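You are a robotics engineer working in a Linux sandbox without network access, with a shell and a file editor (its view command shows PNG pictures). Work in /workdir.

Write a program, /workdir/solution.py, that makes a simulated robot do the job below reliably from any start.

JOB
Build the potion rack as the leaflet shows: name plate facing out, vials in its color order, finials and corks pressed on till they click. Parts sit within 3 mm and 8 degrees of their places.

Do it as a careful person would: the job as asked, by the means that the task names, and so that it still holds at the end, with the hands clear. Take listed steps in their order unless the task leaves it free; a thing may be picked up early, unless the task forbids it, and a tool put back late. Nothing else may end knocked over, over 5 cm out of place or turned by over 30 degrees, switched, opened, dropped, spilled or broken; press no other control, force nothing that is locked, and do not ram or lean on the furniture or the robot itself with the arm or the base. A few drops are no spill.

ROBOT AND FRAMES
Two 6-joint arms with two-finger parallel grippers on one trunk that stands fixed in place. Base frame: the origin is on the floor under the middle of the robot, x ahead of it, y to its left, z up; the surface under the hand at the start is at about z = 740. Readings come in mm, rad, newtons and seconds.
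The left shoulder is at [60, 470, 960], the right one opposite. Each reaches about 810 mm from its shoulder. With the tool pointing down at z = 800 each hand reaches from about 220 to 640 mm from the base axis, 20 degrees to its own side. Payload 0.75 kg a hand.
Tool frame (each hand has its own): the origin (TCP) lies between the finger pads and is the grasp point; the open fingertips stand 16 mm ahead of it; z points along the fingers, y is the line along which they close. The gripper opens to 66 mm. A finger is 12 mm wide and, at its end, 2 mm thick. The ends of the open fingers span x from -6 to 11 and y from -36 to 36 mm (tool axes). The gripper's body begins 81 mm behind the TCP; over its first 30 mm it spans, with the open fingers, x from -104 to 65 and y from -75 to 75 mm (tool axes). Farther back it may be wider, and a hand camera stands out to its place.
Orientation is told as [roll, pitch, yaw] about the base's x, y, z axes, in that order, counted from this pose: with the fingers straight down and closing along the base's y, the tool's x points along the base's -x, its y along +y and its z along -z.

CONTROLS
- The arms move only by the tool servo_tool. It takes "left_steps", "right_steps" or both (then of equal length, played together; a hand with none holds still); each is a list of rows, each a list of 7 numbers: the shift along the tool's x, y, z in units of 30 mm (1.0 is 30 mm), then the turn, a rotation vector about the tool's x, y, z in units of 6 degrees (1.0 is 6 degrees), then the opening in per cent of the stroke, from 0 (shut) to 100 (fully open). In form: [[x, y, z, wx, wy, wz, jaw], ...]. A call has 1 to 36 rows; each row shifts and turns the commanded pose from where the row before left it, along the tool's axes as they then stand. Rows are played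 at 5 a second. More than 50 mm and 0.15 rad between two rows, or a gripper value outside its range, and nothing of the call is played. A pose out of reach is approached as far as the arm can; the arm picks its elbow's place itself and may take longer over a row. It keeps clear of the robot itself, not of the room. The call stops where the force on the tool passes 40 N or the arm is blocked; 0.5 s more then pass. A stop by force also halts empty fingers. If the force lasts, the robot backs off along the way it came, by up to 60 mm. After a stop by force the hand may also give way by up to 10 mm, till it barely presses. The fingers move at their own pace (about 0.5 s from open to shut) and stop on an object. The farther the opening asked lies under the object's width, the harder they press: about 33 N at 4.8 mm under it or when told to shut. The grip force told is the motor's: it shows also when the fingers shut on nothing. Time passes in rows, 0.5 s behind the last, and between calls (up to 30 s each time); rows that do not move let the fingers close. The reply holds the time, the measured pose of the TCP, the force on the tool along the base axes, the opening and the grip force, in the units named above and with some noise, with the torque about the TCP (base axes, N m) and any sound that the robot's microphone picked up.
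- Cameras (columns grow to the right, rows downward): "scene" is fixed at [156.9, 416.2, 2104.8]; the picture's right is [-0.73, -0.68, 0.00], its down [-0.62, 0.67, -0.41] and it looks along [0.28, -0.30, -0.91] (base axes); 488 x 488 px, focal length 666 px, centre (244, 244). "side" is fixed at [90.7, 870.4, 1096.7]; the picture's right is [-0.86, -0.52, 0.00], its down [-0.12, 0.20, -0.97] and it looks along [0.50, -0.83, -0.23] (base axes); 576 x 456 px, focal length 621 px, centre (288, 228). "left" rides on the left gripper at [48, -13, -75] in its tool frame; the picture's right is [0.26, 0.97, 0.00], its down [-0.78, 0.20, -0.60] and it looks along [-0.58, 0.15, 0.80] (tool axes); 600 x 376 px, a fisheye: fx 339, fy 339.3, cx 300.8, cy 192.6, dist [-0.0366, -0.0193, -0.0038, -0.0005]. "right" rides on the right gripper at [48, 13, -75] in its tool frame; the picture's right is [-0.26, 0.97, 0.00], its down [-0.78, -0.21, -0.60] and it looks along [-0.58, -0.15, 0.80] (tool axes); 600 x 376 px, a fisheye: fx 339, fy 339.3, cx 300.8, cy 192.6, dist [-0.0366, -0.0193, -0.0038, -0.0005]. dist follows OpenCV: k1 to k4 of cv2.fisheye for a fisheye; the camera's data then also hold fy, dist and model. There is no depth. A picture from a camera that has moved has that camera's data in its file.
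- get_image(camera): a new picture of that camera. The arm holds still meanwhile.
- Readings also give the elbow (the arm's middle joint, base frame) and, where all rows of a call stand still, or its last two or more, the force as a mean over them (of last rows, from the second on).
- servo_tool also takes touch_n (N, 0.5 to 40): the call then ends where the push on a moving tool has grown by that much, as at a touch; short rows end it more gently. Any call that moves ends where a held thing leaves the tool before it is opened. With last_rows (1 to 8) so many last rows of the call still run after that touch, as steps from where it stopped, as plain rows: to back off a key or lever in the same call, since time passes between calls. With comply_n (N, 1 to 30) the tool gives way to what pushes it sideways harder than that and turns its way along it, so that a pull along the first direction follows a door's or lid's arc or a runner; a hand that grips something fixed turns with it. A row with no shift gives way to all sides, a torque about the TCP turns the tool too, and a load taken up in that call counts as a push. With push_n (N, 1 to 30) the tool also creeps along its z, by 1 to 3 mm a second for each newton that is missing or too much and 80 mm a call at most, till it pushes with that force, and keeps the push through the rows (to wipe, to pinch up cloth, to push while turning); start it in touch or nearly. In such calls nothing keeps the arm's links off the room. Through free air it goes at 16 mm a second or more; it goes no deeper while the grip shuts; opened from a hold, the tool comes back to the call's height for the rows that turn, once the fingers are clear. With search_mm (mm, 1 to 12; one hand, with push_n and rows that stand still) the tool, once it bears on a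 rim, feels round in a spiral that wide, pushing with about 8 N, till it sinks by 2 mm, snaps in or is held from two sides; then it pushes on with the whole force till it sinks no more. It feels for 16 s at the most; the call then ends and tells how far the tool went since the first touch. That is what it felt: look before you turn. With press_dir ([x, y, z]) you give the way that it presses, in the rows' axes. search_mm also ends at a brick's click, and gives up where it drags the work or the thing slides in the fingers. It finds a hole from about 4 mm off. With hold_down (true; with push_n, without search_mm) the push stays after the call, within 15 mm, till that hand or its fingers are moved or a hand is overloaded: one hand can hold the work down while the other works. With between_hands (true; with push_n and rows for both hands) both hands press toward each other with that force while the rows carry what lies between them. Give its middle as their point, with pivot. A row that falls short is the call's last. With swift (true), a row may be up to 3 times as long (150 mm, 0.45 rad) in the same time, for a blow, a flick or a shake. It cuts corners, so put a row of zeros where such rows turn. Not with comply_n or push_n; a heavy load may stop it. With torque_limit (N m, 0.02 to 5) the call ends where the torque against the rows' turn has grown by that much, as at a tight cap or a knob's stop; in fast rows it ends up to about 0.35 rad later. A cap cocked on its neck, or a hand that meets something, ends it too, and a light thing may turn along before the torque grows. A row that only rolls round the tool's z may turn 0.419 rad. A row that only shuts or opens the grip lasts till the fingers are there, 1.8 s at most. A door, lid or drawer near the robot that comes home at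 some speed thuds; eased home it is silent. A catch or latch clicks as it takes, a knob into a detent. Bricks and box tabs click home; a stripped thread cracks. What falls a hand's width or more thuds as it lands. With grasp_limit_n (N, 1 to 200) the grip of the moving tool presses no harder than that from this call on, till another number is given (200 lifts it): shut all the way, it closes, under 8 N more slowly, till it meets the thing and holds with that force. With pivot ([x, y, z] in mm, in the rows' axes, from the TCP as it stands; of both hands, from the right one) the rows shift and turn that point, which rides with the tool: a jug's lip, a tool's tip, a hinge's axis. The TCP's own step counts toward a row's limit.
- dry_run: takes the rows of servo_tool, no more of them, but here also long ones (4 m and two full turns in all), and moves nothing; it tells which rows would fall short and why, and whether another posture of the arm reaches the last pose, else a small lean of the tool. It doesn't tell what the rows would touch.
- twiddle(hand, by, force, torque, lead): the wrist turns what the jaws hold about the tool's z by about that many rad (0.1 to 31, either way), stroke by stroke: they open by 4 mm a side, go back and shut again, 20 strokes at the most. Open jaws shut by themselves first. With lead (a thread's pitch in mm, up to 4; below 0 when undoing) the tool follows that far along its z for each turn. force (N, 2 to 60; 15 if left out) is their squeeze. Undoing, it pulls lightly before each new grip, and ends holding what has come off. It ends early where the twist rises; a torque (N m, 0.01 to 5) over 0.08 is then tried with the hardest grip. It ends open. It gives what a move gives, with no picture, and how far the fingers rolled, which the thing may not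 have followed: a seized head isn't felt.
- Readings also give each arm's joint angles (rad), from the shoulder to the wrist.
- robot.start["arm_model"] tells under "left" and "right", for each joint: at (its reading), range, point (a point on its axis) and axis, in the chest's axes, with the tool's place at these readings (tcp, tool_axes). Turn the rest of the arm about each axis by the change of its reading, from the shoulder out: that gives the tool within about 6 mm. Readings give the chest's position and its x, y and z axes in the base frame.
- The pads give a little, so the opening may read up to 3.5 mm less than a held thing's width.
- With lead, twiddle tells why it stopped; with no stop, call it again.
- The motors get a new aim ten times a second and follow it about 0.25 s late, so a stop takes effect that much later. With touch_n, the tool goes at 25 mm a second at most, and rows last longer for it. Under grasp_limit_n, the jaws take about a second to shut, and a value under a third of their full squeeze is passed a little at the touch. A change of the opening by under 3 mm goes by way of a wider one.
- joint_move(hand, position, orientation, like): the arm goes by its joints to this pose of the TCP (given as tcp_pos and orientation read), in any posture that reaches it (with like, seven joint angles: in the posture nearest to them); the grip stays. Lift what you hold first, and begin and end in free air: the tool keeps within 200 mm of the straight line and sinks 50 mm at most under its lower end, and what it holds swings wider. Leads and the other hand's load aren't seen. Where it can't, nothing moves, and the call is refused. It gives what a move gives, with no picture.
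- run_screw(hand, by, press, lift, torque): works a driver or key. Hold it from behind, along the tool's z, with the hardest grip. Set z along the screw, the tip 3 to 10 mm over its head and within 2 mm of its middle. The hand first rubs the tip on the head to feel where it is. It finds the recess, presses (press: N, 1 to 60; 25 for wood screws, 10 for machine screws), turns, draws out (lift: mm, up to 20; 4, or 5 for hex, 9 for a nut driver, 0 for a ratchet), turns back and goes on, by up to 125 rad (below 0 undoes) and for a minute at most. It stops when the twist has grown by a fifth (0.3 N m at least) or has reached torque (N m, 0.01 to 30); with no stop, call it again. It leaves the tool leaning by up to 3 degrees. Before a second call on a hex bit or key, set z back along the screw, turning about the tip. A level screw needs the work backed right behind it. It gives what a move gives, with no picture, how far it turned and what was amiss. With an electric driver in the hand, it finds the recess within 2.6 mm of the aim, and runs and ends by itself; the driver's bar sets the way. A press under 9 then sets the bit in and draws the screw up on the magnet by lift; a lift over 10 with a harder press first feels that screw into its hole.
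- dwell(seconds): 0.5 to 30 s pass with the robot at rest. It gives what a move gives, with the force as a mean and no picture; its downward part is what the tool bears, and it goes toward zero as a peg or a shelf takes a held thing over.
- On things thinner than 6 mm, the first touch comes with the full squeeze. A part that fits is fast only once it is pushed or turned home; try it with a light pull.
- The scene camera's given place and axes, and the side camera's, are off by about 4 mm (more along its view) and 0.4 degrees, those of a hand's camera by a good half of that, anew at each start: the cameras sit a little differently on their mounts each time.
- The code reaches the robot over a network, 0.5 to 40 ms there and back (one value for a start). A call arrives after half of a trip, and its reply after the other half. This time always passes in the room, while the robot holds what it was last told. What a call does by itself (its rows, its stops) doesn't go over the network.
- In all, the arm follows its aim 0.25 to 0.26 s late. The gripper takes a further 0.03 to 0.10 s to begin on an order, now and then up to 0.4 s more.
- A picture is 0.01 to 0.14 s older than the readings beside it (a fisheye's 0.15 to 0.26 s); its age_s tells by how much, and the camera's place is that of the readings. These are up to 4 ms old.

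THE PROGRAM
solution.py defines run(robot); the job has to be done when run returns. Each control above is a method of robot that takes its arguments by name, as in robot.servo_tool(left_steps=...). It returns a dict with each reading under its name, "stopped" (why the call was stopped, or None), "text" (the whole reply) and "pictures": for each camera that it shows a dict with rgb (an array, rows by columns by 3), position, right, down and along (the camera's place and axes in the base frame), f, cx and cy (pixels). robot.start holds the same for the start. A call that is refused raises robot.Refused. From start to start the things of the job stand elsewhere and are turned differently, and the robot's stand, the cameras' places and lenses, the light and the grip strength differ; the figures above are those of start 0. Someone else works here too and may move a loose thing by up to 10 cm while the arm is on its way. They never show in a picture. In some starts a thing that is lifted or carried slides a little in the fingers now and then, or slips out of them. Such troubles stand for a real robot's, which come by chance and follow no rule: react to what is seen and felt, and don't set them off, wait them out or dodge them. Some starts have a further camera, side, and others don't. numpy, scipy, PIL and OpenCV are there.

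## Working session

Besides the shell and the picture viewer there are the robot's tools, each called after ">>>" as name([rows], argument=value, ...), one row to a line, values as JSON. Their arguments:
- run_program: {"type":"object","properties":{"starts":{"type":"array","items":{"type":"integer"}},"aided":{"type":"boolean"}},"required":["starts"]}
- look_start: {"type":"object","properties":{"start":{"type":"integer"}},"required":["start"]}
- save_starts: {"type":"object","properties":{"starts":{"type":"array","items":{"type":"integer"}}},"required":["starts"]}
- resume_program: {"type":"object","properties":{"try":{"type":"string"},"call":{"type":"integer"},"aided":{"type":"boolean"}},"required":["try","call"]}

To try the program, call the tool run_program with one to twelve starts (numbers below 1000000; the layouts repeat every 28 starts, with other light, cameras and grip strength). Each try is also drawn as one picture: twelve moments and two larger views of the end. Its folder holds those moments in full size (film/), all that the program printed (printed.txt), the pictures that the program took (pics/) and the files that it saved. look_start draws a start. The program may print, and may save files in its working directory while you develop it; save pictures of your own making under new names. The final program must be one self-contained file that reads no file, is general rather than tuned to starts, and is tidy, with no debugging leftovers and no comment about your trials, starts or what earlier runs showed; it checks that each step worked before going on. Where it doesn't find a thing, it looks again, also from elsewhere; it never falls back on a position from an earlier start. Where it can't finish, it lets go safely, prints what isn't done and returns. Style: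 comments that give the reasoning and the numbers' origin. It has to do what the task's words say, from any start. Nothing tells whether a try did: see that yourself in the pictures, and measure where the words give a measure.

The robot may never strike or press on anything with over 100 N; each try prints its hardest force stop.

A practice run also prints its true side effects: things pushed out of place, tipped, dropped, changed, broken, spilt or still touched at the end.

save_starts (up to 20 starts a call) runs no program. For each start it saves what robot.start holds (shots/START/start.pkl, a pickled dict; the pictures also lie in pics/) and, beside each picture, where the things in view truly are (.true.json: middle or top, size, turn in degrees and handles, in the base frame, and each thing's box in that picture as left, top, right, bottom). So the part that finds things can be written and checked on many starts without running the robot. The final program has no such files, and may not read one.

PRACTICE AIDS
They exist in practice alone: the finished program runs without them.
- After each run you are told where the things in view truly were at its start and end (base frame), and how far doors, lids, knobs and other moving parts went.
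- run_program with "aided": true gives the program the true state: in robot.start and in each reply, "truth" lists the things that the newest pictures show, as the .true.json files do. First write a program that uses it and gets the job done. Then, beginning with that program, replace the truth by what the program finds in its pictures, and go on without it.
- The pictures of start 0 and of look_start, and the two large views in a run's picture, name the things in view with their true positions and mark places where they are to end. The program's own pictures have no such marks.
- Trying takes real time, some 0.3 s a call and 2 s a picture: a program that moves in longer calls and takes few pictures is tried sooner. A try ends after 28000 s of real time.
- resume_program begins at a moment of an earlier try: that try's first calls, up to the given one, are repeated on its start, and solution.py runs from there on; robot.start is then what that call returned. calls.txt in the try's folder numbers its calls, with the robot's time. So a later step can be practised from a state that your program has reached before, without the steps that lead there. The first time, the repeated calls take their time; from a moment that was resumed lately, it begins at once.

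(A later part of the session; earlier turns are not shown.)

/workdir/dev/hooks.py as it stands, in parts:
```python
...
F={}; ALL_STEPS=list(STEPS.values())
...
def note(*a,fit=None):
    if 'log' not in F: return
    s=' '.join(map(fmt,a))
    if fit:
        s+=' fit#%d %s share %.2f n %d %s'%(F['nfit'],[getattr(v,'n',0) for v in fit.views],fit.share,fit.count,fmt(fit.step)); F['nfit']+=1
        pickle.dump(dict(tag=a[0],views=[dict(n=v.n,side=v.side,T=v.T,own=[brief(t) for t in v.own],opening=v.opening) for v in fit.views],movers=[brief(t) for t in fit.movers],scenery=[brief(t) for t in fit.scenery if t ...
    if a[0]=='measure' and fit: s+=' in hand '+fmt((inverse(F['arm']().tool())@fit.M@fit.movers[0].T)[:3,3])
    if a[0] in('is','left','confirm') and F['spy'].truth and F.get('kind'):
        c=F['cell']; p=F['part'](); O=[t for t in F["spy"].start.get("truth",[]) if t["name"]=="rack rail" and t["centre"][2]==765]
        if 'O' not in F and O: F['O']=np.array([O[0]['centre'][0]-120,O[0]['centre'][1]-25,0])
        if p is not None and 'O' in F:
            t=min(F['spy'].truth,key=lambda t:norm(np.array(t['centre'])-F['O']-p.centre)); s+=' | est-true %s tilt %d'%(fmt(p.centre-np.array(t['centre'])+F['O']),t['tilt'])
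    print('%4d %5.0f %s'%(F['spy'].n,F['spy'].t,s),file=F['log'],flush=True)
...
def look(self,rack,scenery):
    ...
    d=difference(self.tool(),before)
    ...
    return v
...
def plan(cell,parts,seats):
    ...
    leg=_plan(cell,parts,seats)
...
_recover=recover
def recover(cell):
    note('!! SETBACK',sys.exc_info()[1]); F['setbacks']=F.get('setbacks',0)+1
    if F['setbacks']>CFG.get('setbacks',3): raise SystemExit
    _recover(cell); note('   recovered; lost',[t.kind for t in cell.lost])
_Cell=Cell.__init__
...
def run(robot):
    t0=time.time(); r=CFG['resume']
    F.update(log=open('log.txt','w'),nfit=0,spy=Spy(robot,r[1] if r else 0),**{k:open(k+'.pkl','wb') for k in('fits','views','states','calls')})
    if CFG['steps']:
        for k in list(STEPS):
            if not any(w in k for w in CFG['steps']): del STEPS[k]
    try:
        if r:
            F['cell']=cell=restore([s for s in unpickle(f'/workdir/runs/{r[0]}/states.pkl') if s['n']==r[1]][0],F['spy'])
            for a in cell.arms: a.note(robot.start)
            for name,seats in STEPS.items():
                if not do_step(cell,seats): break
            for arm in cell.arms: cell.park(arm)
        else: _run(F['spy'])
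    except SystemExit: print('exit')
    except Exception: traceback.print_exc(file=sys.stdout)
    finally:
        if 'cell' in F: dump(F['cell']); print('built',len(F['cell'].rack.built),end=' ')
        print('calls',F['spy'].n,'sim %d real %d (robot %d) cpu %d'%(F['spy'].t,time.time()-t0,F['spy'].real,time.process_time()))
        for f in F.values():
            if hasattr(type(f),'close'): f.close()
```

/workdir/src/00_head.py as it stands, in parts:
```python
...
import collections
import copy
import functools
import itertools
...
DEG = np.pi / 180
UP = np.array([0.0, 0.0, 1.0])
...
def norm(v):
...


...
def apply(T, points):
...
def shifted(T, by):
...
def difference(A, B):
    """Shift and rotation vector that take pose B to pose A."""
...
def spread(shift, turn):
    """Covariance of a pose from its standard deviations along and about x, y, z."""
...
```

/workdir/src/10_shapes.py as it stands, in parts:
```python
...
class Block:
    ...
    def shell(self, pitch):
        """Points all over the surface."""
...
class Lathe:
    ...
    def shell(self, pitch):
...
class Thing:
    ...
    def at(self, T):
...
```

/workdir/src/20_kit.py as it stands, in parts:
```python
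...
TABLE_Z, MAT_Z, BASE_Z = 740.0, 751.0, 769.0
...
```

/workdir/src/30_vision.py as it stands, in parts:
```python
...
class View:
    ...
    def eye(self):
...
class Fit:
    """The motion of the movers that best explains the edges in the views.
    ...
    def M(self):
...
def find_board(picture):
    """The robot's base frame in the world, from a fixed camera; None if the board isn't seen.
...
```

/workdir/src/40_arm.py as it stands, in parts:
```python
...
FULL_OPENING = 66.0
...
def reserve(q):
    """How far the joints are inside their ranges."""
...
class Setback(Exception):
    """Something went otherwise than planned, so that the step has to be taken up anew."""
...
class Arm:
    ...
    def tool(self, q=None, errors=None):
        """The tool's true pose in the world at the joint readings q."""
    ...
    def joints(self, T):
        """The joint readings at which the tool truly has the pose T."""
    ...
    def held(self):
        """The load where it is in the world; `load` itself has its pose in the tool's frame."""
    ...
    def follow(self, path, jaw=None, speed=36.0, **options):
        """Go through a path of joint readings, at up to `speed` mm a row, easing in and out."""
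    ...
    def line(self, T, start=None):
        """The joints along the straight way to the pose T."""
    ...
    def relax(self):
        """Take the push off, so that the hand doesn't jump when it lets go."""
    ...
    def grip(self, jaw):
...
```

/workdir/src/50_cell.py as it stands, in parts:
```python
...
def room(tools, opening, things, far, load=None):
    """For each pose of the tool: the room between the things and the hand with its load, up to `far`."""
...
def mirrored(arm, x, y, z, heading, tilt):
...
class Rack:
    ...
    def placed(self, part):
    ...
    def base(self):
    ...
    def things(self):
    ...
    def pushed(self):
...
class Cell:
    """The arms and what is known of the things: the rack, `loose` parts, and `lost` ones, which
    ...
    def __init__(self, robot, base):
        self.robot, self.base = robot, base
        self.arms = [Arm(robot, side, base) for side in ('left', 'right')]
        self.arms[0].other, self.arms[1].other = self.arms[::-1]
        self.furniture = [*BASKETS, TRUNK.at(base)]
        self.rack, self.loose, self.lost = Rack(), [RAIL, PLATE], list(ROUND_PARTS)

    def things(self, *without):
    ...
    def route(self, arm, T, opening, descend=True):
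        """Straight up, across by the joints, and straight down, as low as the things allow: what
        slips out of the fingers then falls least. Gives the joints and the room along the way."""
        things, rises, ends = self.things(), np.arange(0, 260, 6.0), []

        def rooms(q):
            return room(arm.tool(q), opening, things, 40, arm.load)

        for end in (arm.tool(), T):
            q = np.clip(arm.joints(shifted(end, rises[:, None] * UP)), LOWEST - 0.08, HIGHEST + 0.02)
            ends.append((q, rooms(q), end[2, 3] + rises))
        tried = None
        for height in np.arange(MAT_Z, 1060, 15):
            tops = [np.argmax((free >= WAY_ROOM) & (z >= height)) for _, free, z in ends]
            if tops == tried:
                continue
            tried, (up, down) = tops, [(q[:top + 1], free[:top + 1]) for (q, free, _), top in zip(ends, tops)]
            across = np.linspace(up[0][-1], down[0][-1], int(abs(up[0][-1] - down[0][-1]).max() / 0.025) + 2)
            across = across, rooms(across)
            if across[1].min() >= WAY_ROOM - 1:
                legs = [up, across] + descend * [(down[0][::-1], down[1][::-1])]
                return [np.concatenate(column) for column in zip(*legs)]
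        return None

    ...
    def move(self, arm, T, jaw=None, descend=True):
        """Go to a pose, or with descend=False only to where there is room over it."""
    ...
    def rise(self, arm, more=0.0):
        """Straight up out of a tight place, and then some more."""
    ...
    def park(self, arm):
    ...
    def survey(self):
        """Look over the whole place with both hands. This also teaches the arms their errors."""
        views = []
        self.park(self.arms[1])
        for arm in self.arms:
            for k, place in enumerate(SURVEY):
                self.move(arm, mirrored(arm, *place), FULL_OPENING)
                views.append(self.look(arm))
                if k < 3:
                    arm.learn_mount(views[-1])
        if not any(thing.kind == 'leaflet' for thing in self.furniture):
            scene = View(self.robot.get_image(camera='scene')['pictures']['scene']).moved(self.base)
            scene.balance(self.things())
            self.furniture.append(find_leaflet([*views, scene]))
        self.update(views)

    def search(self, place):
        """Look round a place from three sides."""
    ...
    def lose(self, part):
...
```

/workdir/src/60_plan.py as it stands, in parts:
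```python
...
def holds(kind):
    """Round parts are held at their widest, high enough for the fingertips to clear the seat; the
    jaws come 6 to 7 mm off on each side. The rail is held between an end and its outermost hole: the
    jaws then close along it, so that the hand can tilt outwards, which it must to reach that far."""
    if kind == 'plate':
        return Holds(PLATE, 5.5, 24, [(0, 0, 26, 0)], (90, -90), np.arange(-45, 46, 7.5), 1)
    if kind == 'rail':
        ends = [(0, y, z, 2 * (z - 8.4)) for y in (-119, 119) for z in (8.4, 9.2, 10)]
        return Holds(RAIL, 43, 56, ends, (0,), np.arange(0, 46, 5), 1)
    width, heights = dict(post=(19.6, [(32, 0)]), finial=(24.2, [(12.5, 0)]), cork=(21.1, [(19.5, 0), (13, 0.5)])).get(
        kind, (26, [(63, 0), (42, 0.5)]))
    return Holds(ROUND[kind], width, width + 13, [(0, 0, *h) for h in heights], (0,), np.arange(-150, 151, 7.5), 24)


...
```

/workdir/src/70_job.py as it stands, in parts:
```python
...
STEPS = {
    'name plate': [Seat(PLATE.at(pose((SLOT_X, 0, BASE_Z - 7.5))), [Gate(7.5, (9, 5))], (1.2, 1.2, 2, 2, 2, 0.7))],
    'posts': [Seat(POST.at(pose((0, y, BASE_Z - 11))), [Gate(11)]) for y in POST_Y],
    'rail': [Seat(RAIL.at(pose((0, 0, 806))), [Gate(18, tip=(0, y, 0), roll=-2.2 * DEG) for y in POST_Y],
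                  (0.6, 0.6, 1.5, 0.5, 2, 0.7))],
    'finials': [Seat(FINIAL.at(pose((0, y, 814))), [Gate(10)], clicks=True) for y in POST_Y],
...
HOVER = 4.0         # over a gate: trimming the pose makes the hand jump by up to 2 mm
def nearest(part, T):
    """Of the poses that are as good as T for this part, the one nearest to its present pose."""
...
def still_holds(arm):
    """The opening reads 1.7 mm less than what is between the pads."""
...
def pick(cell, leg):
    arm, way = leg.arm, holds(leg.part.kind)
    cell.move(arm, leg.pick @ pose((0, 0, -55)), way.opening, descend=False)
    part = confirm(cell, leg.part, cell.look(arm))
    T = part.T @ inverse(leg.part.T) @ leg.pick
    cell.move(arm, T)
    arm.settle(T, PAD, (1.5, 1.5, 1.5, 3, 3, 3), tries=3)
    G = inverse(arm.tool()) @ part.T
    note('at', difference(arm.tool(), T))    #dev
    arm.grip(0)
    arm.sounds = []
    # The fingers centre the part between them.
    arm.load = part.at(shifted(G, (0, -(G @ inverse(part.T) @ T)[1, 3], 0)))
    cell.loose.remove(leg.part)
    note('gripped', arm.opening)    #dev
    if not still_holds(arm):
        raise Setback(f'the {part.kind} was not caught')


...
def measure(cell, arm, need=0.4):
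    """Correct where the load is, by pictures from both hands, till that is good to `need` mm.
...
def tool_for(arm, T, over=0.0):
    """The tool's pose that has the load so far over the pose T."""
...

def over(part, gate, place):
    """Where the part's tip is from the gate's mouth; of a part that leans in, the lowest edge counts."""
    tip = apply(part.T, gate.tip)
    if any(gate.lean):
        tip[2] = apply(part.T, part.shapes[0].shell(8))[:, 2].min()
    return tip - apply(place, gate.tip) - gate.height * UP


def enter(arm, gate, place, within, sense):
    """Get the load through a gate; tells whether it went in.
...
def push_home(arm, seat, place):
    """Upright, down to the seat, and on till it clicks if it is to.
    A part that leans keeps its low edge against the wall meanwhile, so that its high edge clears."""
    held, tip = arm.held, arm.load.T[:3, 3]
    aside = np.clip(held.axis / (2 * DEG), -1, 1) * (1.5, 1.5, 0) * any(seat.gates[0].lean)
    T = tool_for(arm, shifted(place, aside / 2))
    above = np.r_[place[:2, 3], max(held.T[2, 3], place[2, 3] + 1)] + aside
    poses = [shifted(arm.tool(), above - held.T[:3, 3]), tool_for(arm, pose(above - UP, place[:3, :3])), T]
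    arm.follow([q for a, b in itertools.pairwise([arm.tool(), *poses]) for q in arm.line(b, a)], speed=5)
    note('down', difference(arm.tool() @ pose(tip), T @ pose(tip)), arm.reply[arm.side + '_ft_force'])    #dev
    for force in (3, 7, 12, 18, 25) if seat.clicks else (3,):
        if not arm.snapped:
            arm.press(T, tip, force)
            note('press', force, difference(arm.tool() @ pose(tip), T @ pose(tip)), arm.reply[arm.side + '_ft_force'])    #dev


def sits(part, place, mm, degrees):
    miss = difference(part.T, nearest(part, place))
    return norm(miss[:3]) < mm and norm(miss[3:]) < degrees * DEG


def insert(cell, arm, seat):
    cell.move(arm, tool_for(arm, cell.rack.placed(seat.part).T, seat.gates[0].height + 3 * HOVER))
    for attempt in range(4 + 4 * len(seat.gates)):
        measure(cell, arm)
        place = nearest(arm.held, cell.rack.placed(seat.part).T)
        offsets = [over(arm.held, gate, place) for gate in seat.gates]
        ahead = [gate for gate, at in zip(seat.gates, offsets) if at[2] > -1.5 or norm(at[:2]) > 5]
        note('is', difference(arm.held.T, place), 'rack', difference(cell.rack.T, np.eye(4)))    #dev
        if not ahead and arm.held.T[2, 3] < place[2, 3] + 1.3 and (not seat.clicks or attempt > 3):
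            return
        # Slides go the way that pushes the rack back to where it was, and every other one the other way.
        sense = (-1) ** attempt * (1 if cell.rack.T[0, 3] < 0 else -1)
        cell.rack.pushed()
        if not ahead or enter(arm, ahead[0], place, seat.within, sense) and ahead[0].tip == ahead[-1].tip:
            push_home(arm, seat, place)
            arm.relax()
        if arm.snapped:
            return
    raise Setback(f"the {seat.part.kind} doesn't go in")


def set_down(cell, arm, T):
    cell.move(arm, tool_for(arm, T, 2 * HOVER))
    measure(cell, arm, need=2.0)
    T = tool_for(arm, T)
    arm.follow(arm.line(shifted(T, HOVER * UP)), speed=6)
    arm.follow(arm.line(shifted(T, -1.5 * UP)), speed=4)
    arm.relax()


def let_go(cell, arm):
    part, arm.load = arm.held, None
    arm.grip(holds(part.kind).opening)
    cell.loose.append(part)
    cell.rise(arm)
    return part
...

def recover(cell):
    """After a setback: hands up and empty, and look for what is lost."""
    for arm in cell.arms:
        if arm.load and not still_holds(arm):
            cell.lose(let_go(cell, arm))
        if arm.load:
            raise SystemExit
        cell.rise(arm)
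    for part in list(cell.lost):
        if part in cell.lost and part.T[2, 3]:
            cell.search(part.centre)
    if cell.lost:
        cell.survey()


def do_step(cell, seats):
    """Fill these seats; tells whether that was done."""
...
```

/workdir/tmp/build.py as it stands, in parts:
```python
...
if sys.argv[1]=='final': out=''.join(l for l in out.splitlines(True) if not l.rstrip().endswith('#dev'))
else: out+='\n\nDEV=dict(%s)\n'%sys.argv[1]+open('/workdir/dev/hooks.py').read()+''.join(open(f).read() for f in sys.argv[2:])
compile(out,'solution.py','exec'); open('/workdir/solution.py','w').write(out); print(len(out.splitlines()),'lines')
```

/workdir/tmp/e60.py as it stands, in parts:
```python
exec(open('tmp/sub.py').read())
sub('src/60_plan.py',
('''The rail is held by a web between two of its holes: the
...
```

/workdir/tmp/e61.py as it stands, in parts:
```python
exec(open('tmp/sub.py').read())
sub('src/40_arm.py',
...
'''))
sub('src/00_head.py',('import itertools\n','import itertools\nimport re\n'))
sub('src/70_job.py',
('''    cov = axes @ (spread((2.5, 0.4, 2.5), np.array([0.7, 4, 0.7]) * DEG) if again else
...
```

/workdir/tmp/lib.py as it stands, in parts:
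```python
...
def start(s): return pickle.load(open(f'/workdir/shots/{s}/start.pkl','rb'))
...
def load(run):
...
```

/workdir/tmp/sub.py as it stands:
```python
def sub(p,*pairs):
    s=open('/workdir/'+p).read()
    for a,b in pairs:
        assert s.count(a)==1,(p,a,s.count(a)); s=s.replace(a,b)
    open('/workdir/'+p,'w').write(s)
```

```bash
cd /workdir && cp -r src src_bak1 && cat > tmp/e62.py <<'EOF'
exec(open('tmp/sub.py').read())
s=open('src/70_job.py').read()
a=s.index('def sits(')
s=s[:a]+'''def sits(part, place, mm, degrees):
    miss = difference(part.T, nearest(part, place))
    return norm(miss[:3]) < mm and norm(miss[3:]) < degrees * DEG


def insert(cell, arm, seat):
    """From over the seat: measure, go through the next gate and push home, till the load sits."""
    for attempt in range(4 + 4 * len(seat.gates)):
        measure(cell, arm)
        place = nearest(arm.held, cell.rack.placed(seat.part).T)
        offsets = [over(arm.held, gate, place) for gate in seat.gates]
        ahead = [gate for gate, at in zip(seat.gates, offsets) if at[2] > -1.5 or norm(at[:2]) > 5]
        note('is', difference(arm.held.T, place), 'rack', difference(cell.rack.T, np.eye(4)))    #dev
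        if not ahead and not seat.clicks and arm.held.T[2, 3] < place[2, 3] + 1.3:
            return
        T = tool_for(arm, place)
        if reserve(arm.joints(T)) < -0.1 or room(T[None], arm.opening, cell.things(), 5) < -1:
            raise Setback(f'the {seat.part.kind} has slipped too far in the fingers')
        # Slides go the way that pushes the rack back to where it was, and every other one the other way.
        sense = (-1) ** attempt * (1 if cell.rack.T[0, 3] < 0 else -1)
        cell.rack.pushed()
        if not ahead or enter(arm, ahead[0], place, seat.within, sense) and ahead[0].tip == ahead[-1].tip:
            push_home(arm, seat, place)
            arm.relax()
        if seat.clicks and arm.snapped:
            return
    raise Setback(f"the {seat.part.kind} doesn't go in")


def set_down(cell, arm, T):
    cell.move(arm, tool_for(arm, T, 2 * HOVER))
    measure(cell, arm, need=2.0)
    note('is', difference(arm.held.T, nearest(arm.held, T)))    #dev
    T = tool_for(arm, T)
    arm.follow(arm.line(shifted(T, HOVER * UP)), speed=6)
    arm.follow(arm.line(shifted(T, -1.5 * UP)), speed=4)
    arm.relax()
    note('set', difference(arm.tool(), T), arm.reply[arm.side + '_ft_force'])    #dev


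def let_go(cell, arm):
    part, arm.load = arm.held, None
    cell.loose.append(part)
    arm.grip(holds(part.kind).opening)
    cell.rise(arm)
    return part


def inspect(cell, seat, views):
    """Whether the views show the seat's part in its place."""
    part = cell.rack.placed(seat.part)
    others = [t for t in cell.things() if t.kind != part.kind or norm(t.centre - part.centre) > 15]
    others += [t for arm in cell.arms for t in arm.things]
    fit = Fit(views, [part], others, part.centre, spread((0.7, 0.7, 2), 0.7 / part.radius))
    note('left', part.kind, 'rack', difference(cell.rack.T, np.eye(4)), fit=fit)    #dev
    return fit.share > 0.3 and sits(part.at(fit.M @ part.T), part.T, 4, 6)


def carry(cell, leg):
    """One leg: take a part, and put it in its seat or down on the way there."""
    arm, seat = leg.arm, leg.site.seat
    pick(cell, leg)
    if not seat:
        cell.move(arm, leg.put, descend=False)
        set_down(cell, arm, leg.site.part.T)
        let_go(cell, arm)
        return
    if not sits(arm.held, leg.site.part.T, 7, 10):
        cell.move(arm, shifted(leg.put, seat.gates[0].height * UP), descend=False)
        cell.move(arm, tool_for(arm, leg.site.part.T, seat.gates[0].height + 3 * HOVER))
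    insert(cell, arm, seat)
    part = let_go(cell, arm)
    cell.rack.pushed()
    if not inspect(cell, seat, [cell.look(a) for a in (arm.other, arm)]):
        cell.lose(part)
        raise Setback(f"the {part.kind} isn't seen in its place")
    if arm.snapped or not seat.clicks:
        cell.loose.remove(part)
        cell.rack.built.append(seat.part)


def put_back(cell, leg):
    """Set the load down where it was taken, with the hand as it was then."""
    arm = leg.arm
    cell.move(arm, shifted(leg.pick, (lowest(leg.part) - lowest(arm.load.at(leg.pick @ arm.load.T))) * UP))


def recover(cell, leg):
    """After a setback: hands empty and up, and look for what is lost."""
    for arm in cell.arms:
        if arm.load and still_holds(arm):
            put_back(cell, leg)
        if arm.load:
            cell.lose(let_go(cell, arm))
        cell.rise(arm)
    for part in list(cell.lost):
        if part in cell.lost and part.T[2, 3]:
            cell.search(part.centre)
    if cell.lost:
        cell.survey()


def next_leg(cell, seats):
    parts = [part for part in cell.loose if part.kind == seats[0].part.kind]
    for part, seat in itertools.product(parts, seats):
        if sits(part, cell.rack.placed(seat.part).T, 7, 10):       # it only needs pressing home
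            return plan(cell, [part], [seat])
    if not parts:
        raise Setback(f'a {seats[0].part.kind} is missing')
    return plan(cell, parts, seats)


def undone(cell):
    """The steps that have empty seats, with these, in the leaflet's order."""
    steps = ((name, [seat for seat in seats if seat.part not in cell.rack.built]) for name, seats in STEPS.items())
    return {name: seats for name, seats in steps if seats}


def build(cell):
    setbacks = collections.Counter()
    for _ in range(90):
        if not undone(cell):
            return
        (name, seats), leg = next(iter(undone(cell).items())), None
        try:
            leg = next_leg(cell, seats)
            carry(cell, leg)
        except Setback as setback:
            print(f'{name}: {setback}')
            setbacks[name, len(seats)] += 1
            recover(cell, leg)
            if setbacks[name, len(seats)] > 5:
                return


def run(robot):
    cell = Cell(robot, find_board(robot.start['pictures']['scene']))
    cell.survey()
    build(cell)
    for arm in cell.arms:
        cell.park(arm)
    if undone(cell):
        print('Not done:', ', '.join(undone(cell)))
'''
open('src/70_job.py','w').write(s)
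sub('src/70_job.py',
('''def over(part, gate, place):''','''def lowest(part):
    return apply(part.T, part.shapes[0].shell(8))[:, 2].min()


def over(part, gate, place):'''),
('''apply(part.T, part.shapes[0].shell(8))[:, 2].min()
    return tip''','''lowest(part)
    return tip'''),
('''        if not arm.snapped:
''','''        if not arm.snapped and arm.held.T[2, 3] > place[2, 3] - 5:
'''),
('''    arm.sounds = []
''','''    arm.sounds.clear()
'''))
sub('src/60_plan.py',('finial=(24.2, [(12.5, 0)]), cork=(21.1, [(19.5, 0), (13, 0.5)])','finial=(24.2, [(14, 0)]), cork=(21.1, [(21, 0), (13, 0.5)])'))
sub('src/50_cell.py',
('''        self.arms[0].other, self.arms[1].other = self.arms[::-1]
''','''        self.arms[0].other, self.arms[1].other = self.arms[::-1]
        self.arms[0].sounds = self.arms[1].sounds
'''),
('''        for height in np.arange(MAT_Z, 1060, 15):''','''        # An empty hand crosses over the height of a vial: someone may have put one in its way.
        crosses = not arm.load and norm((T - arm.tool())[:2, 3]) > 60
        for height in np.arange(MAT_Z + 120 * crosses, 1060, 15):'''),
('''                self.move(arm, mirrored(arm, *place), FULL_OPENING)
                views.append(self.look(arm))
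''','''                with contextlib.suppress(Setback):      # the other places make up for one that is barred
                    self.move(arm, mirrored(arm, *place), FULL_OPENING)
                views.append(self.look(arm))
'''))
sub('src/00_head.py',('import copy\n','import contextlib\nimport copy\n'))
sub('dev/hooks.py',
('''def recover(cell):''','''def recover(cell,leg):'''),('_recover(cell);','_recover(cell,leg);'),
('''            for name,seats in STEPS.items():
                if not do_step(cell,seats): break
''','''            cell.arms[0].sounds=cell.arms[1].sounds; build(cell)
'''),
('''    if a[0] in('is','left','confirm') and F['spy'].truth and F.get('kind'):
        c=F['cell']; p=F['part'](); O=[t for t in F["spy"].start.get("truth",[]) if t["name"]=="rack rail" and t["centre"][2]==765]
        if 'O' not in F and O: F['O']=np.array([O[0]['centre'][0]-120,O[0]['centre'][1]-25,0])
        if p is not None and 'O' in F:
            t=min(F['spy'].truth,key=lambda t:norm(np.array(t['centre'])-F['O']-p.centre)); s+=''',
'''    if a[0] in('is','left','confirm','gripped','set') and F['spy'].truth and F.get('kind'):
        c=F['cell']; p=F['part']() or fit and fit.movers[0].at(fit.M@fit.movers[0].T); O=-c.base[:3,3]; F['O']=np.array([np.round((O[0]-30)/50)*50+30,np.round((O[1]-35)/50)*50+35,0])
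        if p:
            t=min([t for t in F['spy'].truth if p.kind in t['name']] or F['spy'].truth,key=lambda t:norm(np.array(t['centre'])-F['O']-p.centre)); s+='''))
EOF
python3 tmp/e62.py && python3 tmp/build.py "setbacks=4"
```

```text
2015 lines
```

>>> run_program(starts=[13,14,17,22,0,5,12,21], aided=true)

```text
start 13: the program ran to its end; ended at 1447 s after 910 calls; force stops 0; side effects: pr cork4 is still touched; picture: runs/017_start13/film.png
truly, at the start (base frame, mm): name plate middle [570.0, -220.0, 771.0], turned -90.0 degrees; rack rail middle [600.0, 10.0, 765.0], turned -90.0 degrees; turned post middle [291.0, 186.0, 773.0], turned 84.0 degrees; turned post middle [466.0, 232.0, 784.0], turned -147.0 degrees; red vial middle [314.0, 339.0, 784.0], turned 4.0 degrees; yellow vial middle [364.0, 1.0, 795.0], turned 166.0 degrees; green vial middle [356.0, 45.0, 795.0], turned 178.0 degrees; blue vial middle [535.0, 199.0, 795.0], turned -73.0 degrees; purple vial middle [331.0, 238.0, 795.0], turned 154.0 degrees; acorn finial middle [347.0, -136.0, 766.0], turned 90.0 degrees; acorn finial middle [349.0, -245.0, 766.0], turned -66.0 degrees; cork stopper middle [322.0, -386.0, 752.0], turned 9.0 degrees; cork stopper middle [371.0, -371.0, 752.0], turned -163.0 degrees; cork stopper middle [422.0, -374.0, 752.0], turned 134.0 degrees; cork stopper middle [341.0, -178.0, 763.0], turned -176.0 degrees; cork stopper middle [543.0, -93.0, 763.0], turned 175.0 degrees
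truly, at the end (base frame, mm): name plate middle [438.0, -15.0, 779.0], turned -90.0 degrees; rack rail middle [479.0, -17.0, 809.0], turned -90.0 degrees; turned post middle [478.0, 105.0, 791.0], turned 11.0 degrees; turned post middle [478.0, -139.0, 791.0], turned -57.0 degrees; red vial middle [479.0, 68.0, 811.0], turned -79.0 degrees; yellow vial middle [478.0, 26.0, 809.0], turned 51.0 degrees; green vial middle [478.0, -17.0, 809.0], turned 170.0 degrees; blue vial middle [478.0, -60.0, 809.0], turned 55.0 degrees; purple vial middle [479.0, -102.0, 809.0], turned -116.0 degrees; acorn finial middle [479.0, 105.0, 829.0], turned 88.0 degrees; acorn finial middle [478.0, -139.0, 829.0], turned -112.0 degrees; cork stopper middle [479.0, 26.0, 855.0], turned 13.0 degrees; cork stopper middle [478.0, -60.0, 855.0], turned -145.0 degrees; cork stopper middle [479.0, -103.0, 855.0], turned -31.0 degrees; cork stopper middle [478.0, -17.0, 855.0], turned 178.0 degrees; cork stopper middle [480.0, 70.0, 868.0], turned 113.0 degrees
blue vial: the blue has slipped too far in the fingers
corks: the cork doesn't go in
corks: the cork doesn't go in
corks: the cork doesn't go in
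corks: the cork doesn't go in
exit
built 15 calls 910 sim 1447 real 2292 (robot 2125) cpu 145

start 14: the program ran to its end; ended at 1255 s after 757 calls; force stops 0; side effects: pr plinth tipped; pr finial1 is still touched; pr cork4 is still touched; picture: runs/017_start14/film.png
truly, at the start (base frame, mm): name plate middle [570.0, -220.0, 771.0], turned -90.0 degrees; rack rail middle [600.0, 10.0, 765.0], turned -90.0 degrees; turned post middle [539.0, 110.0, 784.0], turned 81.0 degrees; turned post middle [304.0, -9.0, 773.0], turned 28.0 degrees; red vial middle [471.0, 347.0, 784.0], turned -22.0 degrees; yellow vial middle [603.0, 221.0, 795.0], turned 31.0 degrees; green vial middle [366.0, 82.0, 795.0], turned -52.0 degrees; blue vial middle [544.0, 58.0, 795.0], turned -21.0 degrees; purple vial middle [373.0, 201.0, 795.0], turned 153.0 degrees; acorn finial middle [492.0, -342.0, 766.0], turned -156.0 degrees; acorn finial middle [657.0, -337.0, 755.0], turned -175.0 degrees; cork stopper middle [444.0, -198.0, 763.0], turned 48.0 degrees; cork stopper middle [315.0, -118.0, 752.0], turned -104.0 degrees; cork stopper middle [296.0, -204.0, 752.0], turned 112.0 degrees; cork stopper middle [519.0, -385.0, 752.0], turned -12.0 degrees; cork stopper middle [306.0, -296.0, 752.0], turned 9.0 degrees
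truly, at the end (base frame, mm): name plate middle [398.0, -83.0, 753.0], turned -71.0 degrees; rack rail middle [359.0, -101.0, 773.0], turned -69.0 degrees; turned post middle [418.0, -208.0, 782.0], turned -32.0 degrees; turned post middle [331.0, 20.0, 782.0], turned -106.0 degrees; red vial middle [299.0, -28.0, 761.0], turned -47.0 degrees; yellow vial middle [319.0, -67.0, 763.0], turned -78.0 degrees; green vial middle [359.0, -101.0, 772.0], turned -83.0 degrees; blue vial middle [353.0, -150.0, 769.0], turned 28.0 degrees; purple vial middle [372.0, -186.0, 770.0], turned -32.0 degrees; acorn finial middle [378.0, -223.0, 762.0], turned 109.0 degrees; acorn finial middle [104.0, -14.0, 152.0], turned 51.0 degrees; cork stopper middle [328.0, -200.0, 762.0], turned -95.0 degrees; cork stopper middle [307.0, -121.0, 751.0], turned -84.0 degrees; cork stopper middle [311.0, -168.0, 760.0], turned 112.0 degrees; cork stopper middle [516.0, -375.0, 752.0], turned -12.0 degrees; cork stopper middle [477.0, -15.0, 854.0], turned 57.0 degrees
corks: the cork is no longer where it was
corks: the cork doesn't go in
corks: the cork doesn't go in
corks: the cork doesn't go in
corks: the cork doesn't go in
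exit
built 13 calls 757 sim 1255 real 1773 (robot 1626) cpu 129

start 17: the program ran to its end; ended at 478 s after 261 calls; force stops 0; side effects: none; picture: runs/017_start17/film.png
truly, at the start (base frame, mm): name plate middle [620.0, -270.0, 771.0], turned -90.0 degrees; rack rail middle [650.0, -40.0, 765.0], turned -90.0 degrees; turned post middle [626.0, 158.0, 784.0], turned -36.0 degrees; turned post middle [451.0, 281.0, 773.0], turned -141.0 degrees; red vial middle [720.0, 248.0, 784.0], turned 166.0 degrees; yellow vial middle [686.0, 168.0, 795.0], turned -113.0 degrees; green vial middle [573.0, 155.0, 795.0], turned -15.0 degrees; blue vial middle [357.0, 34.0, 784.0], turned -8.0 degrees; purple vial middle [410.0, 160.0, 795.0], turned -135.0 degrees; acorn finial middle [352.0, -126.0, 755.0], turned -60.0 degrees; acorn finial middle [347.0, -422.0, 755.0], turned -113.0 degrees; cork stopper middle [348.0, -73.0, 752.0], turned -18.0 degrees; cork stopper middle [387.0, -293.0, 763.0], turned -27.0 degrees; cork stopper middle [431.0, -209.0, 763.0], turned -79.0 degrees; cork stopper middle [420.0, -138.0, 763.0], turned -88.0 degrees; cork stopper middle [530.0, -414.0, 752.0], turned 50.0 degrees
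truly, at the end (base frame, mm): name plate middle [619.0, -272.0, 771.0], turned -90.0 degrees; rack rail middle [650.0, -40.0, 765.0], turned -90.0 degrees; turned post middle [626.0, 158.0, 784.0], turned -36.0 degrees; turned post middle [451.0, 281.0, 773.0], turned -141.0 degrees; red vial middle [720.0, 248.0, 784.0], turned 166.0 degrees; yellow vial middle [686.0, 168.0, 795.0], turned -113.0 degrees; green vial middle [573.0, 155.0, 795.0], turned -15.0 degrees; blue vial middle [357.0, 34.0, 784.0], turned -8.0 degrees; purple vial middle [410.0, 160.0, 795.0], turned -135.0 degrees; acorn finial middle [352.0, -126.0, 755.0], turned -60.0 degrees; acorn finial middle [347.0, -422.0, 755.0], turned -113.0 degrees; cork stopper middle [348.0, -73.0, 752.0], turned -18.0 degrees; cork stopper middle [387.0, -293.0, 763.0], turned -28.0 degrees; cork stopper middle [431.0, -209.0, 763.0], turned -79.0 degrees; cork stopper middle [420.0, -138.0, 763.0], turned -88.0 degrees; cork stopper middle [530.0, -414.0, 752.0], turned 50.0 degrees
name plate: the plate doesn't go in
name plate: a plate is missing
name plate: a plate is missing
name plate: a plate is missing
name plate: a plate is missing
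exit
built 0 calls 261 sim 477 real 594 (robot 503) cpu 68

start 22: the program ran to its end; ended at 1060 s after 605 calls; force stops 0; side effects: none; picture: runs/017_start22/film.png
truly, at the start (base frame, mm): name plate middle [570.0, -220.0, 771.0], turned -90.0 degrees; rack rail middle [600.0, 10.0, 765.0], turned -90.0 degrees; turned post middle [300.0, 71.0, 773.0], turned -113.0 degrees; turned post middle [681.0, 235.0, 773.0], turned 77.0 degrees; red vial middle [489.0, 359.0, 784.0], turned 107.0 degrees; yellow vial middle [367.0, 229.0, 795.0], turned -143.0 degrees; green vial middle [558.0, 221.0, 795.0], turned 140.0 degrees; blue vial middle [366.0, 162.0, 795.0], turned -19.0 degrees; purple vial middle [297.0, 211.0, 784.0], turned -103.0 degrees; acorn finial middle [299.0, -295.0, 755.0], turned 59.0 degrees; acorn finial middle [621.0, -264.0, 766.0], turned 163.0 degrees; cork stopper middle [430.0, -187.0, 763.0], turned -21.0 degrees; cork stopper middle [388.0, -386.0, 752.0], turned -111.0 degrees; cork stopper middle [364.0, -344.0, 763.0], turned -110.0 degrees; cork stopper middle [390.0, -119.0, 763.0], turned -28.0 degrees; cork stopper middle [543.0, -108.0, 763.0], turned -110.0 degrees
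truly, at the end (base frame, mm): name plate middle [442.0, -14.0, 779.0], turned -89.0 degrees; rack rail middle [482.0, -14.0, 809.0], turned -89.0 degrees; turned post middle [479.0, 108.0, 791.0], turned -176.0 degrees; turned post middle [484.0, -135.0, 791.0], turned -137.0 degrees; red vial middle [480.0, 73.0, 809.0], turned 3.0 degrees; yellow vial middle [481.0, 29.0, 809.0], turned 108.0 degrees; green vial middle [481.0, -14.0, 809.0], turned 24.0 degrees; blue vial middle [482.0, -56.0, 809.0], turned -5.0 degrees; purple vial middle [483.0, -99.0, 809.0], turned -93.0 degrees; acorn finial middle [484.0, -135.0, 829.0], turned 33.0 degrees; acorn finial middle [479.0, 108.0, 829.0], turned 147.0 degrees; cork stopper middle [481.0, -14.0, 855.0], turned -3.0 degrees; cork stopper middle [482.0, -56.0, 855.0], turned -98.0 degrees; cork stopper middle [483.0, -99.0, 855.0], turned 89.0 degrees; cork stopper middle [480.0, 73.0, 855.0], turned -75.0 degrees; cork stopper middle [481.0, 29.0, 855.0], turned -137.0 degrees
green vial: the green has slipped too far in the fingers
built 16 calls 605 sim 1060 real 1504 (robot 1379) cpu 104

start 0: the program ran to its end; ended at 522 s after 282 calls; force stops 0; side effects: none; picture: runs/017_start0/film.png
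truly, at the start (base frame, mm): name plate middle [620.0, -170.0, 771.0], turned -90.0 degrees; rack rail middle [650.0, 60.0, 765.0], turned -90.0 degrees; turned post middle [352.0, 252.0, 773.0], turned -112.0 degrees; turned post middle [357.0, 133.0, 773.0], turned -174.0 degrees; red vial middle [349.0, 191.0, 784.0], turned 125.0 degrees; yellow vial middle [519.0, 406.0, 784.0], turned 137.0 degrees; green vial middle [425.0, 255.0, 795.0], turned -118.0 degrees; blue vial middle [738.0, 368.0, 784.0], turned 3.0 degrees; purple vial middle [587.0, 270.0, 795.0], turned 144.0 degrees; acorn finial middle [663.0, -292.0, 766.0], turned -139.0 degrees; acorn finial middle [445.0, 20.0, 766.0], turned -132.0 degrees; cork stopper middle [336.0, -182.0, 752.0], turned 169.0 degrees; cork stopper middle [561.0, -294.0, 763.0], turned 18.0 degrees; cork stopper middle [419.0, -330.0, 752.0], turned -39.0 degrees; cork stopper middle [341.0, -47.0, 752.0], turned -42.0 degrees; cork stopper middle [562.0, -195.0, 763.0], turned -64.0 degrees
truly, at the end (base frame, mm): name plate middle [491.0, 36.0, 779.0], turned -90.0 degrees; rack rail middle [588.0, 75.0, 764.0], turned -88.0 degrees; turned post middle [530.0, 158.0, 791.0], turned 147.0 degrees; turned post middle [531.0, -86.0, 791.0], turned 119.0 degrees; red vial middle [349.0, 191.0, 784.0], turned 125.0 degrees; yellow vial middle [519.0, 406.0, 784.0], turned 137.0 degrees; green vial middle [425.0, 255.0, 795.0], turned -118.0 degrees; blue vial middle [738.0, 368.0, 784.0], turned 3.0 degrees; purple vial middle [587.0, 270.0, 795.0], turned 144.0 degrees; acorn finial middle [663.0, -292.0, 766.0], turned -139.0 degrees; acorn finial middle [445.0, 20.0, 766.0], turned -132.0 degrees; cork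 stopper middle [336.0, -182.0, 752.0], turned 169.0 degrees; cork stopper middle [561.0, -294.0, 763.0], turned 18.0 degrees; cork stopper middle [419.0, -330.0, 752.0], turned -39.0 degrees; cork stopper middle [341.0, -47.0, 752.0], turned -42.0 degrees; cork stopper middle [562.0, -195.0, 763.0], turned -64.0 degrees
rail: the right arm stopped: stopped in row 11 (left hand): the held thing left the tool; the commanded pose is now the measured one
rail: a rail is missing
rail: a rail is missing
rail: a rail is missing
rail: a rail is missing
exit
built 3 calls 282 sim 522 real 640 (robot 536) cpu 81

start 5: the program ran to its end; ended at 1147 s after 568 calls; force stops 0; side effects: none; picture: runs/017_start5/film.png
truly, at the start (base frame, mm): name plate middle [620.0, -270.0, 771.0], turned -90.0 degrees; rack rail middle [650.0, -40.0, 765.0], turned -90.0 degrees; turned post middle [367.0, -49.0, 773.0], turned 99.0 degrees; turned post middle [345.0, 127.0, 773.0], turned 166.0 degrees; red vial middle [638.0, 145.0, 795.0], turned 72.0 degrees; yellow vial middle [361.0, 207.0, 784.0], turned 75.0 degrees; green vial middle [559.0, 315.0, 753.0], turned 2.0 degrees; blue vial middle [498.0, 321.0, 753.0], turned -2.0 degrees; purple vial middle [395.0, 309.0, 784.0], turned 107.0 degrees; acorn finial middle [433.0, -29.0, 766.0], turned 134.0 degrees; acorn finial middle [420.0, -214.0, 766.0], turned -68.0 degrees; cork stopper middle [487.0, -430.0, 752.0], turned 121.0 degrees; cork stopper middle [342.0, -117.0, 752.0], turned -118.0 degrees; cork stopper middle [378.0, -276.0, 763.0], turned 65.0 degrees; cork stopper middle [569.0, -443.0, 752.0], turned -89.0 degrees; cork stopper middle [600.0, -190.0, 763.0], turned -70.0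 degrees
truly, at the end (base frame, mm): name plate middle [490.0, -65.0, 779.0], turned -90.0 degrees; rack rail middle [529.0, -66.0, 809.0], turned -90.0 degrees; turned post middle [529.0, -188.0, 791.0], turned 38.0 degrees; turned post middle [530.0, 56.0, 791.0], turned 89.0 degrees; red vial middle [529.0, 20.0, 809.0], turned 15.0 degrees; yellow vial middle [529.0, -23.0, 809.0], turned -37.0 degrees; green vial middle [529.0, -65.0, 809.0], turned 10.0 degrees; blue vial middle [529.0, -108.0, 809.0], turned 179.0 degrees; purple vial middle [528.0, -151.0, 809.0], turned 162.0 degrees; acorn finial middle [530.0, 56.0, 829.0], turned 94.0 degrees; acorn finial middle [529.0, -188.0, 829.0], turned -38.0 degrees; cork stopper middle [528.0, -151.0, 855.0], turned 45.0 degrees; cork stopper middle [529.0, -65.0, 855.0], turned -93.0 degrees; cork stopper middle [529.0, -108.0, 855.0], turned 23.0 degrees; cork stopper middle [529.0, -23.0, 855.0], turned -68.0 degrees; cork stopper middle [529.0, 20.0, 855.0], turned -97.0 degrees
finials: the finial was not caught
yellow vial: the yellow has slipped too far in the fingers
yellow vial: the yellow has slipped too far in the fingers
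built 16 calls 568 sim 1146 real 1397 (robot 1264) cpu 110

start 12: the program ran to its end; ended at 890 s after 502 calls; force stops 0; side effects: none; picture: runs/017_start12/film.png
truly, at the start (base frame, mm): name plate middle [520.0, -170.0, 771.0], turned -90.0 degrees; rack rail middle [550.0, 60.0, 765.0], turned -90.0 degrees; turned post middle [288.0, 9.0, 784.0], turned -160.0 degrees; turned post middle [343.0, 142.0, 784.0], turned 1.0 degrees; red vial middle [622.0, 354.0, 784.0], turned 65.0 degrees; yellow vial middle [334.0, 91.0, 795.0], turned -51.0 degrees; green vial middle [572.0, 253.0, 795.0], turned 69.0 degrees; blue vial middle [487.0, 245.0, 795.0], turned -18.0 degrees; purple vial middle [301.0, 387.0, 784.0], turned -155.0 degrees; acorn finial middle [347.0, -86.0, 766.0], turned 52.0 degrees; acorn finial middle [333.0, -366.0, 752.0], turned -2.0 degrees; cork stopper middle [606.0, -151.0, 752.0], turned -119.0 degrees; cork stopper middle [425.0, -212.0, 763.0], turned -14.0 degrees; cork stopper middle [266.0, -142.0, 752.0], turned 113.0 degrees; cork stopper middle [342.0, -38.0, 763.0], turned -131.0 degrees; cork stopper middle [353.0, -143.0, 763.0], turned 107.0 degrees
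truly, at the end (base frame, mm): name plate middle [390.0, 36.0, 779.0], turned -90.0 degrees; rack rail middle [430.0, 36.0, 809.0], turned -90.0 degrees; turned post middle [430.0, 158.0, 791.0], turned 133.0 degrees; turned post middle [429.0, -86.0, 791.0], turned 18.0 degrees; red vial middle [430.0, 122.0, 809.0], turned -38.0 degrees; yellow vial middle [430.0, 80.0, 809.0], turned 149.0 degrees; green vial middle [430.0, 35.0, 809.0], turned -79.0 degrees; blue vial middle [429.0, -6.0, 809.0], turned -138.0 degrees; purple vial middle [429.0, -50.0, 809.0], turned 85.0 degrees; acorn finial middle [429.0, -86.0, 829.0], turned 162.0 degrees; acorn finial middle [430.0, 158.0, 829.0], turned -63.0 degrees; cork stopper middle [430.0, 35.0, 855.0], turned -84.0 degrees; cork stopper middle [429.0, -50.0, 855.0], turned 145.0 degrees; cork stopper middle [430.0, 80.0, 855.0], turned 14.0 degrees; cork stopper middle [430.0, 122.0, 855.0], turned -62.0 degrees; cork stopper middle [429.0, -6.0, 855.0], turned 50.0 degrees
corks: the cork was not caught
built 16 calls 502 sim 890 real 1196 (robot 1084) cpu 89

start 21: the program ran to its end; ended at 932 s after 506 calls; force stops 0; side effects: none; picture: runs/017_start21/film.png
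truly, at the start (base frame, mm): name plate middle [570.0, -170.0, 771.0], turned -90.0 degrees; rack rail middle [600.0, 60.0, 765.0], turned -90.0 degrees; turned post middle [488.0, 327.0, 787.0], turned -42.0 degrees; turned post middle [663.0, 252.0, 773.0], turned 17.0 degrees; red vial middle [590.0, 268.0, 795.0], turned 155.0 degrees; yellow vial middle [360.0, 77.0, 795.0], turned 125.0 degrees; green vial middle [605.0, 325.0, 798.0], turned -90.0 degrees; blue vial middle [537.0, 267.0, 795.0], turned -162.0 degrees; purple vial middle [358.0, 271.0, 795.0], turned -41.0 degrees; acorn finial middle [344.0, -310.0, 755.0], turned -107.0 degrees; acorn finial middle [294.0, -12.0, 755.0], turned -42.0 degrees; cork stopper middle [474.0, -137.0, 763.0], turned -178.0 degrees; cork stopper middle [401.0, 53.0, 763.0], turned 0.0 degrees; cork stopper middle [359.0, -54.0, 763.0], turned 139.0 degrees; cork stopper middle [331.0, -240.0, 763.0], turned -78.0 degrees; cork stopper middle [671.0, -114.0, 750.0], turned -86.0 degrees
truly, at the end (base frame, mm): name plate middle [440.0, 36.0, 779.0], turned -90.0 degrees; rack rail middle [480.0, 36.0, 809.0], turned -90.0 degrees; turned post middle [479.0, 158.0, 791.0], turned -107.0 degrees; turned post middle [481.0, -86.0, 791.0], turned -48.0 degrees; red vial middle [478.0, 122.0, 809.0], turned -148.0 degrees; yellow vial middle [480.0, 80.0, 809.0], turned 24.0 degrees; green vial middle [480.0, 36.0, 809.0], turned 157.0 degrees; blue vial middle [479.0, -7.0, 809.0], turned 79.0 degrees; purple vial middle [480.0, -50.0, 809.0], turned -164.0 degrees; acorn finial middle [481.0, -86.0, 829.0], turned 157.0 degrees; acorn finial middle [479.0, 158.0, 829.0], turned -168.0 degrees; cork stopper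 middle [480.0, -50.0, 855.0], turned -160.0 degrees; cork stopper middle [478.0, 122.0, 855.0], turned -140.0 degrees; cork stopper middle [480.0, 80.0, 855.0], turned 98.0 degrees; cork stopper middle [479.0, -7.0, 855.0], turned 4.0 degrees; cork stopper middle [671.0, -114.0, 750.0], turned -86.0 degrees
purple vial: the purple is no longer where it was
purple vial: the purple has slipped too far in the fingers
corks: no way to bring the cork to its place
corks: no way to bring the cork to its place
corks: no way to bring the cork to its place
exit
built 15 calls 506 sim 931 real 1276 (robot 1139) cpu 114
```

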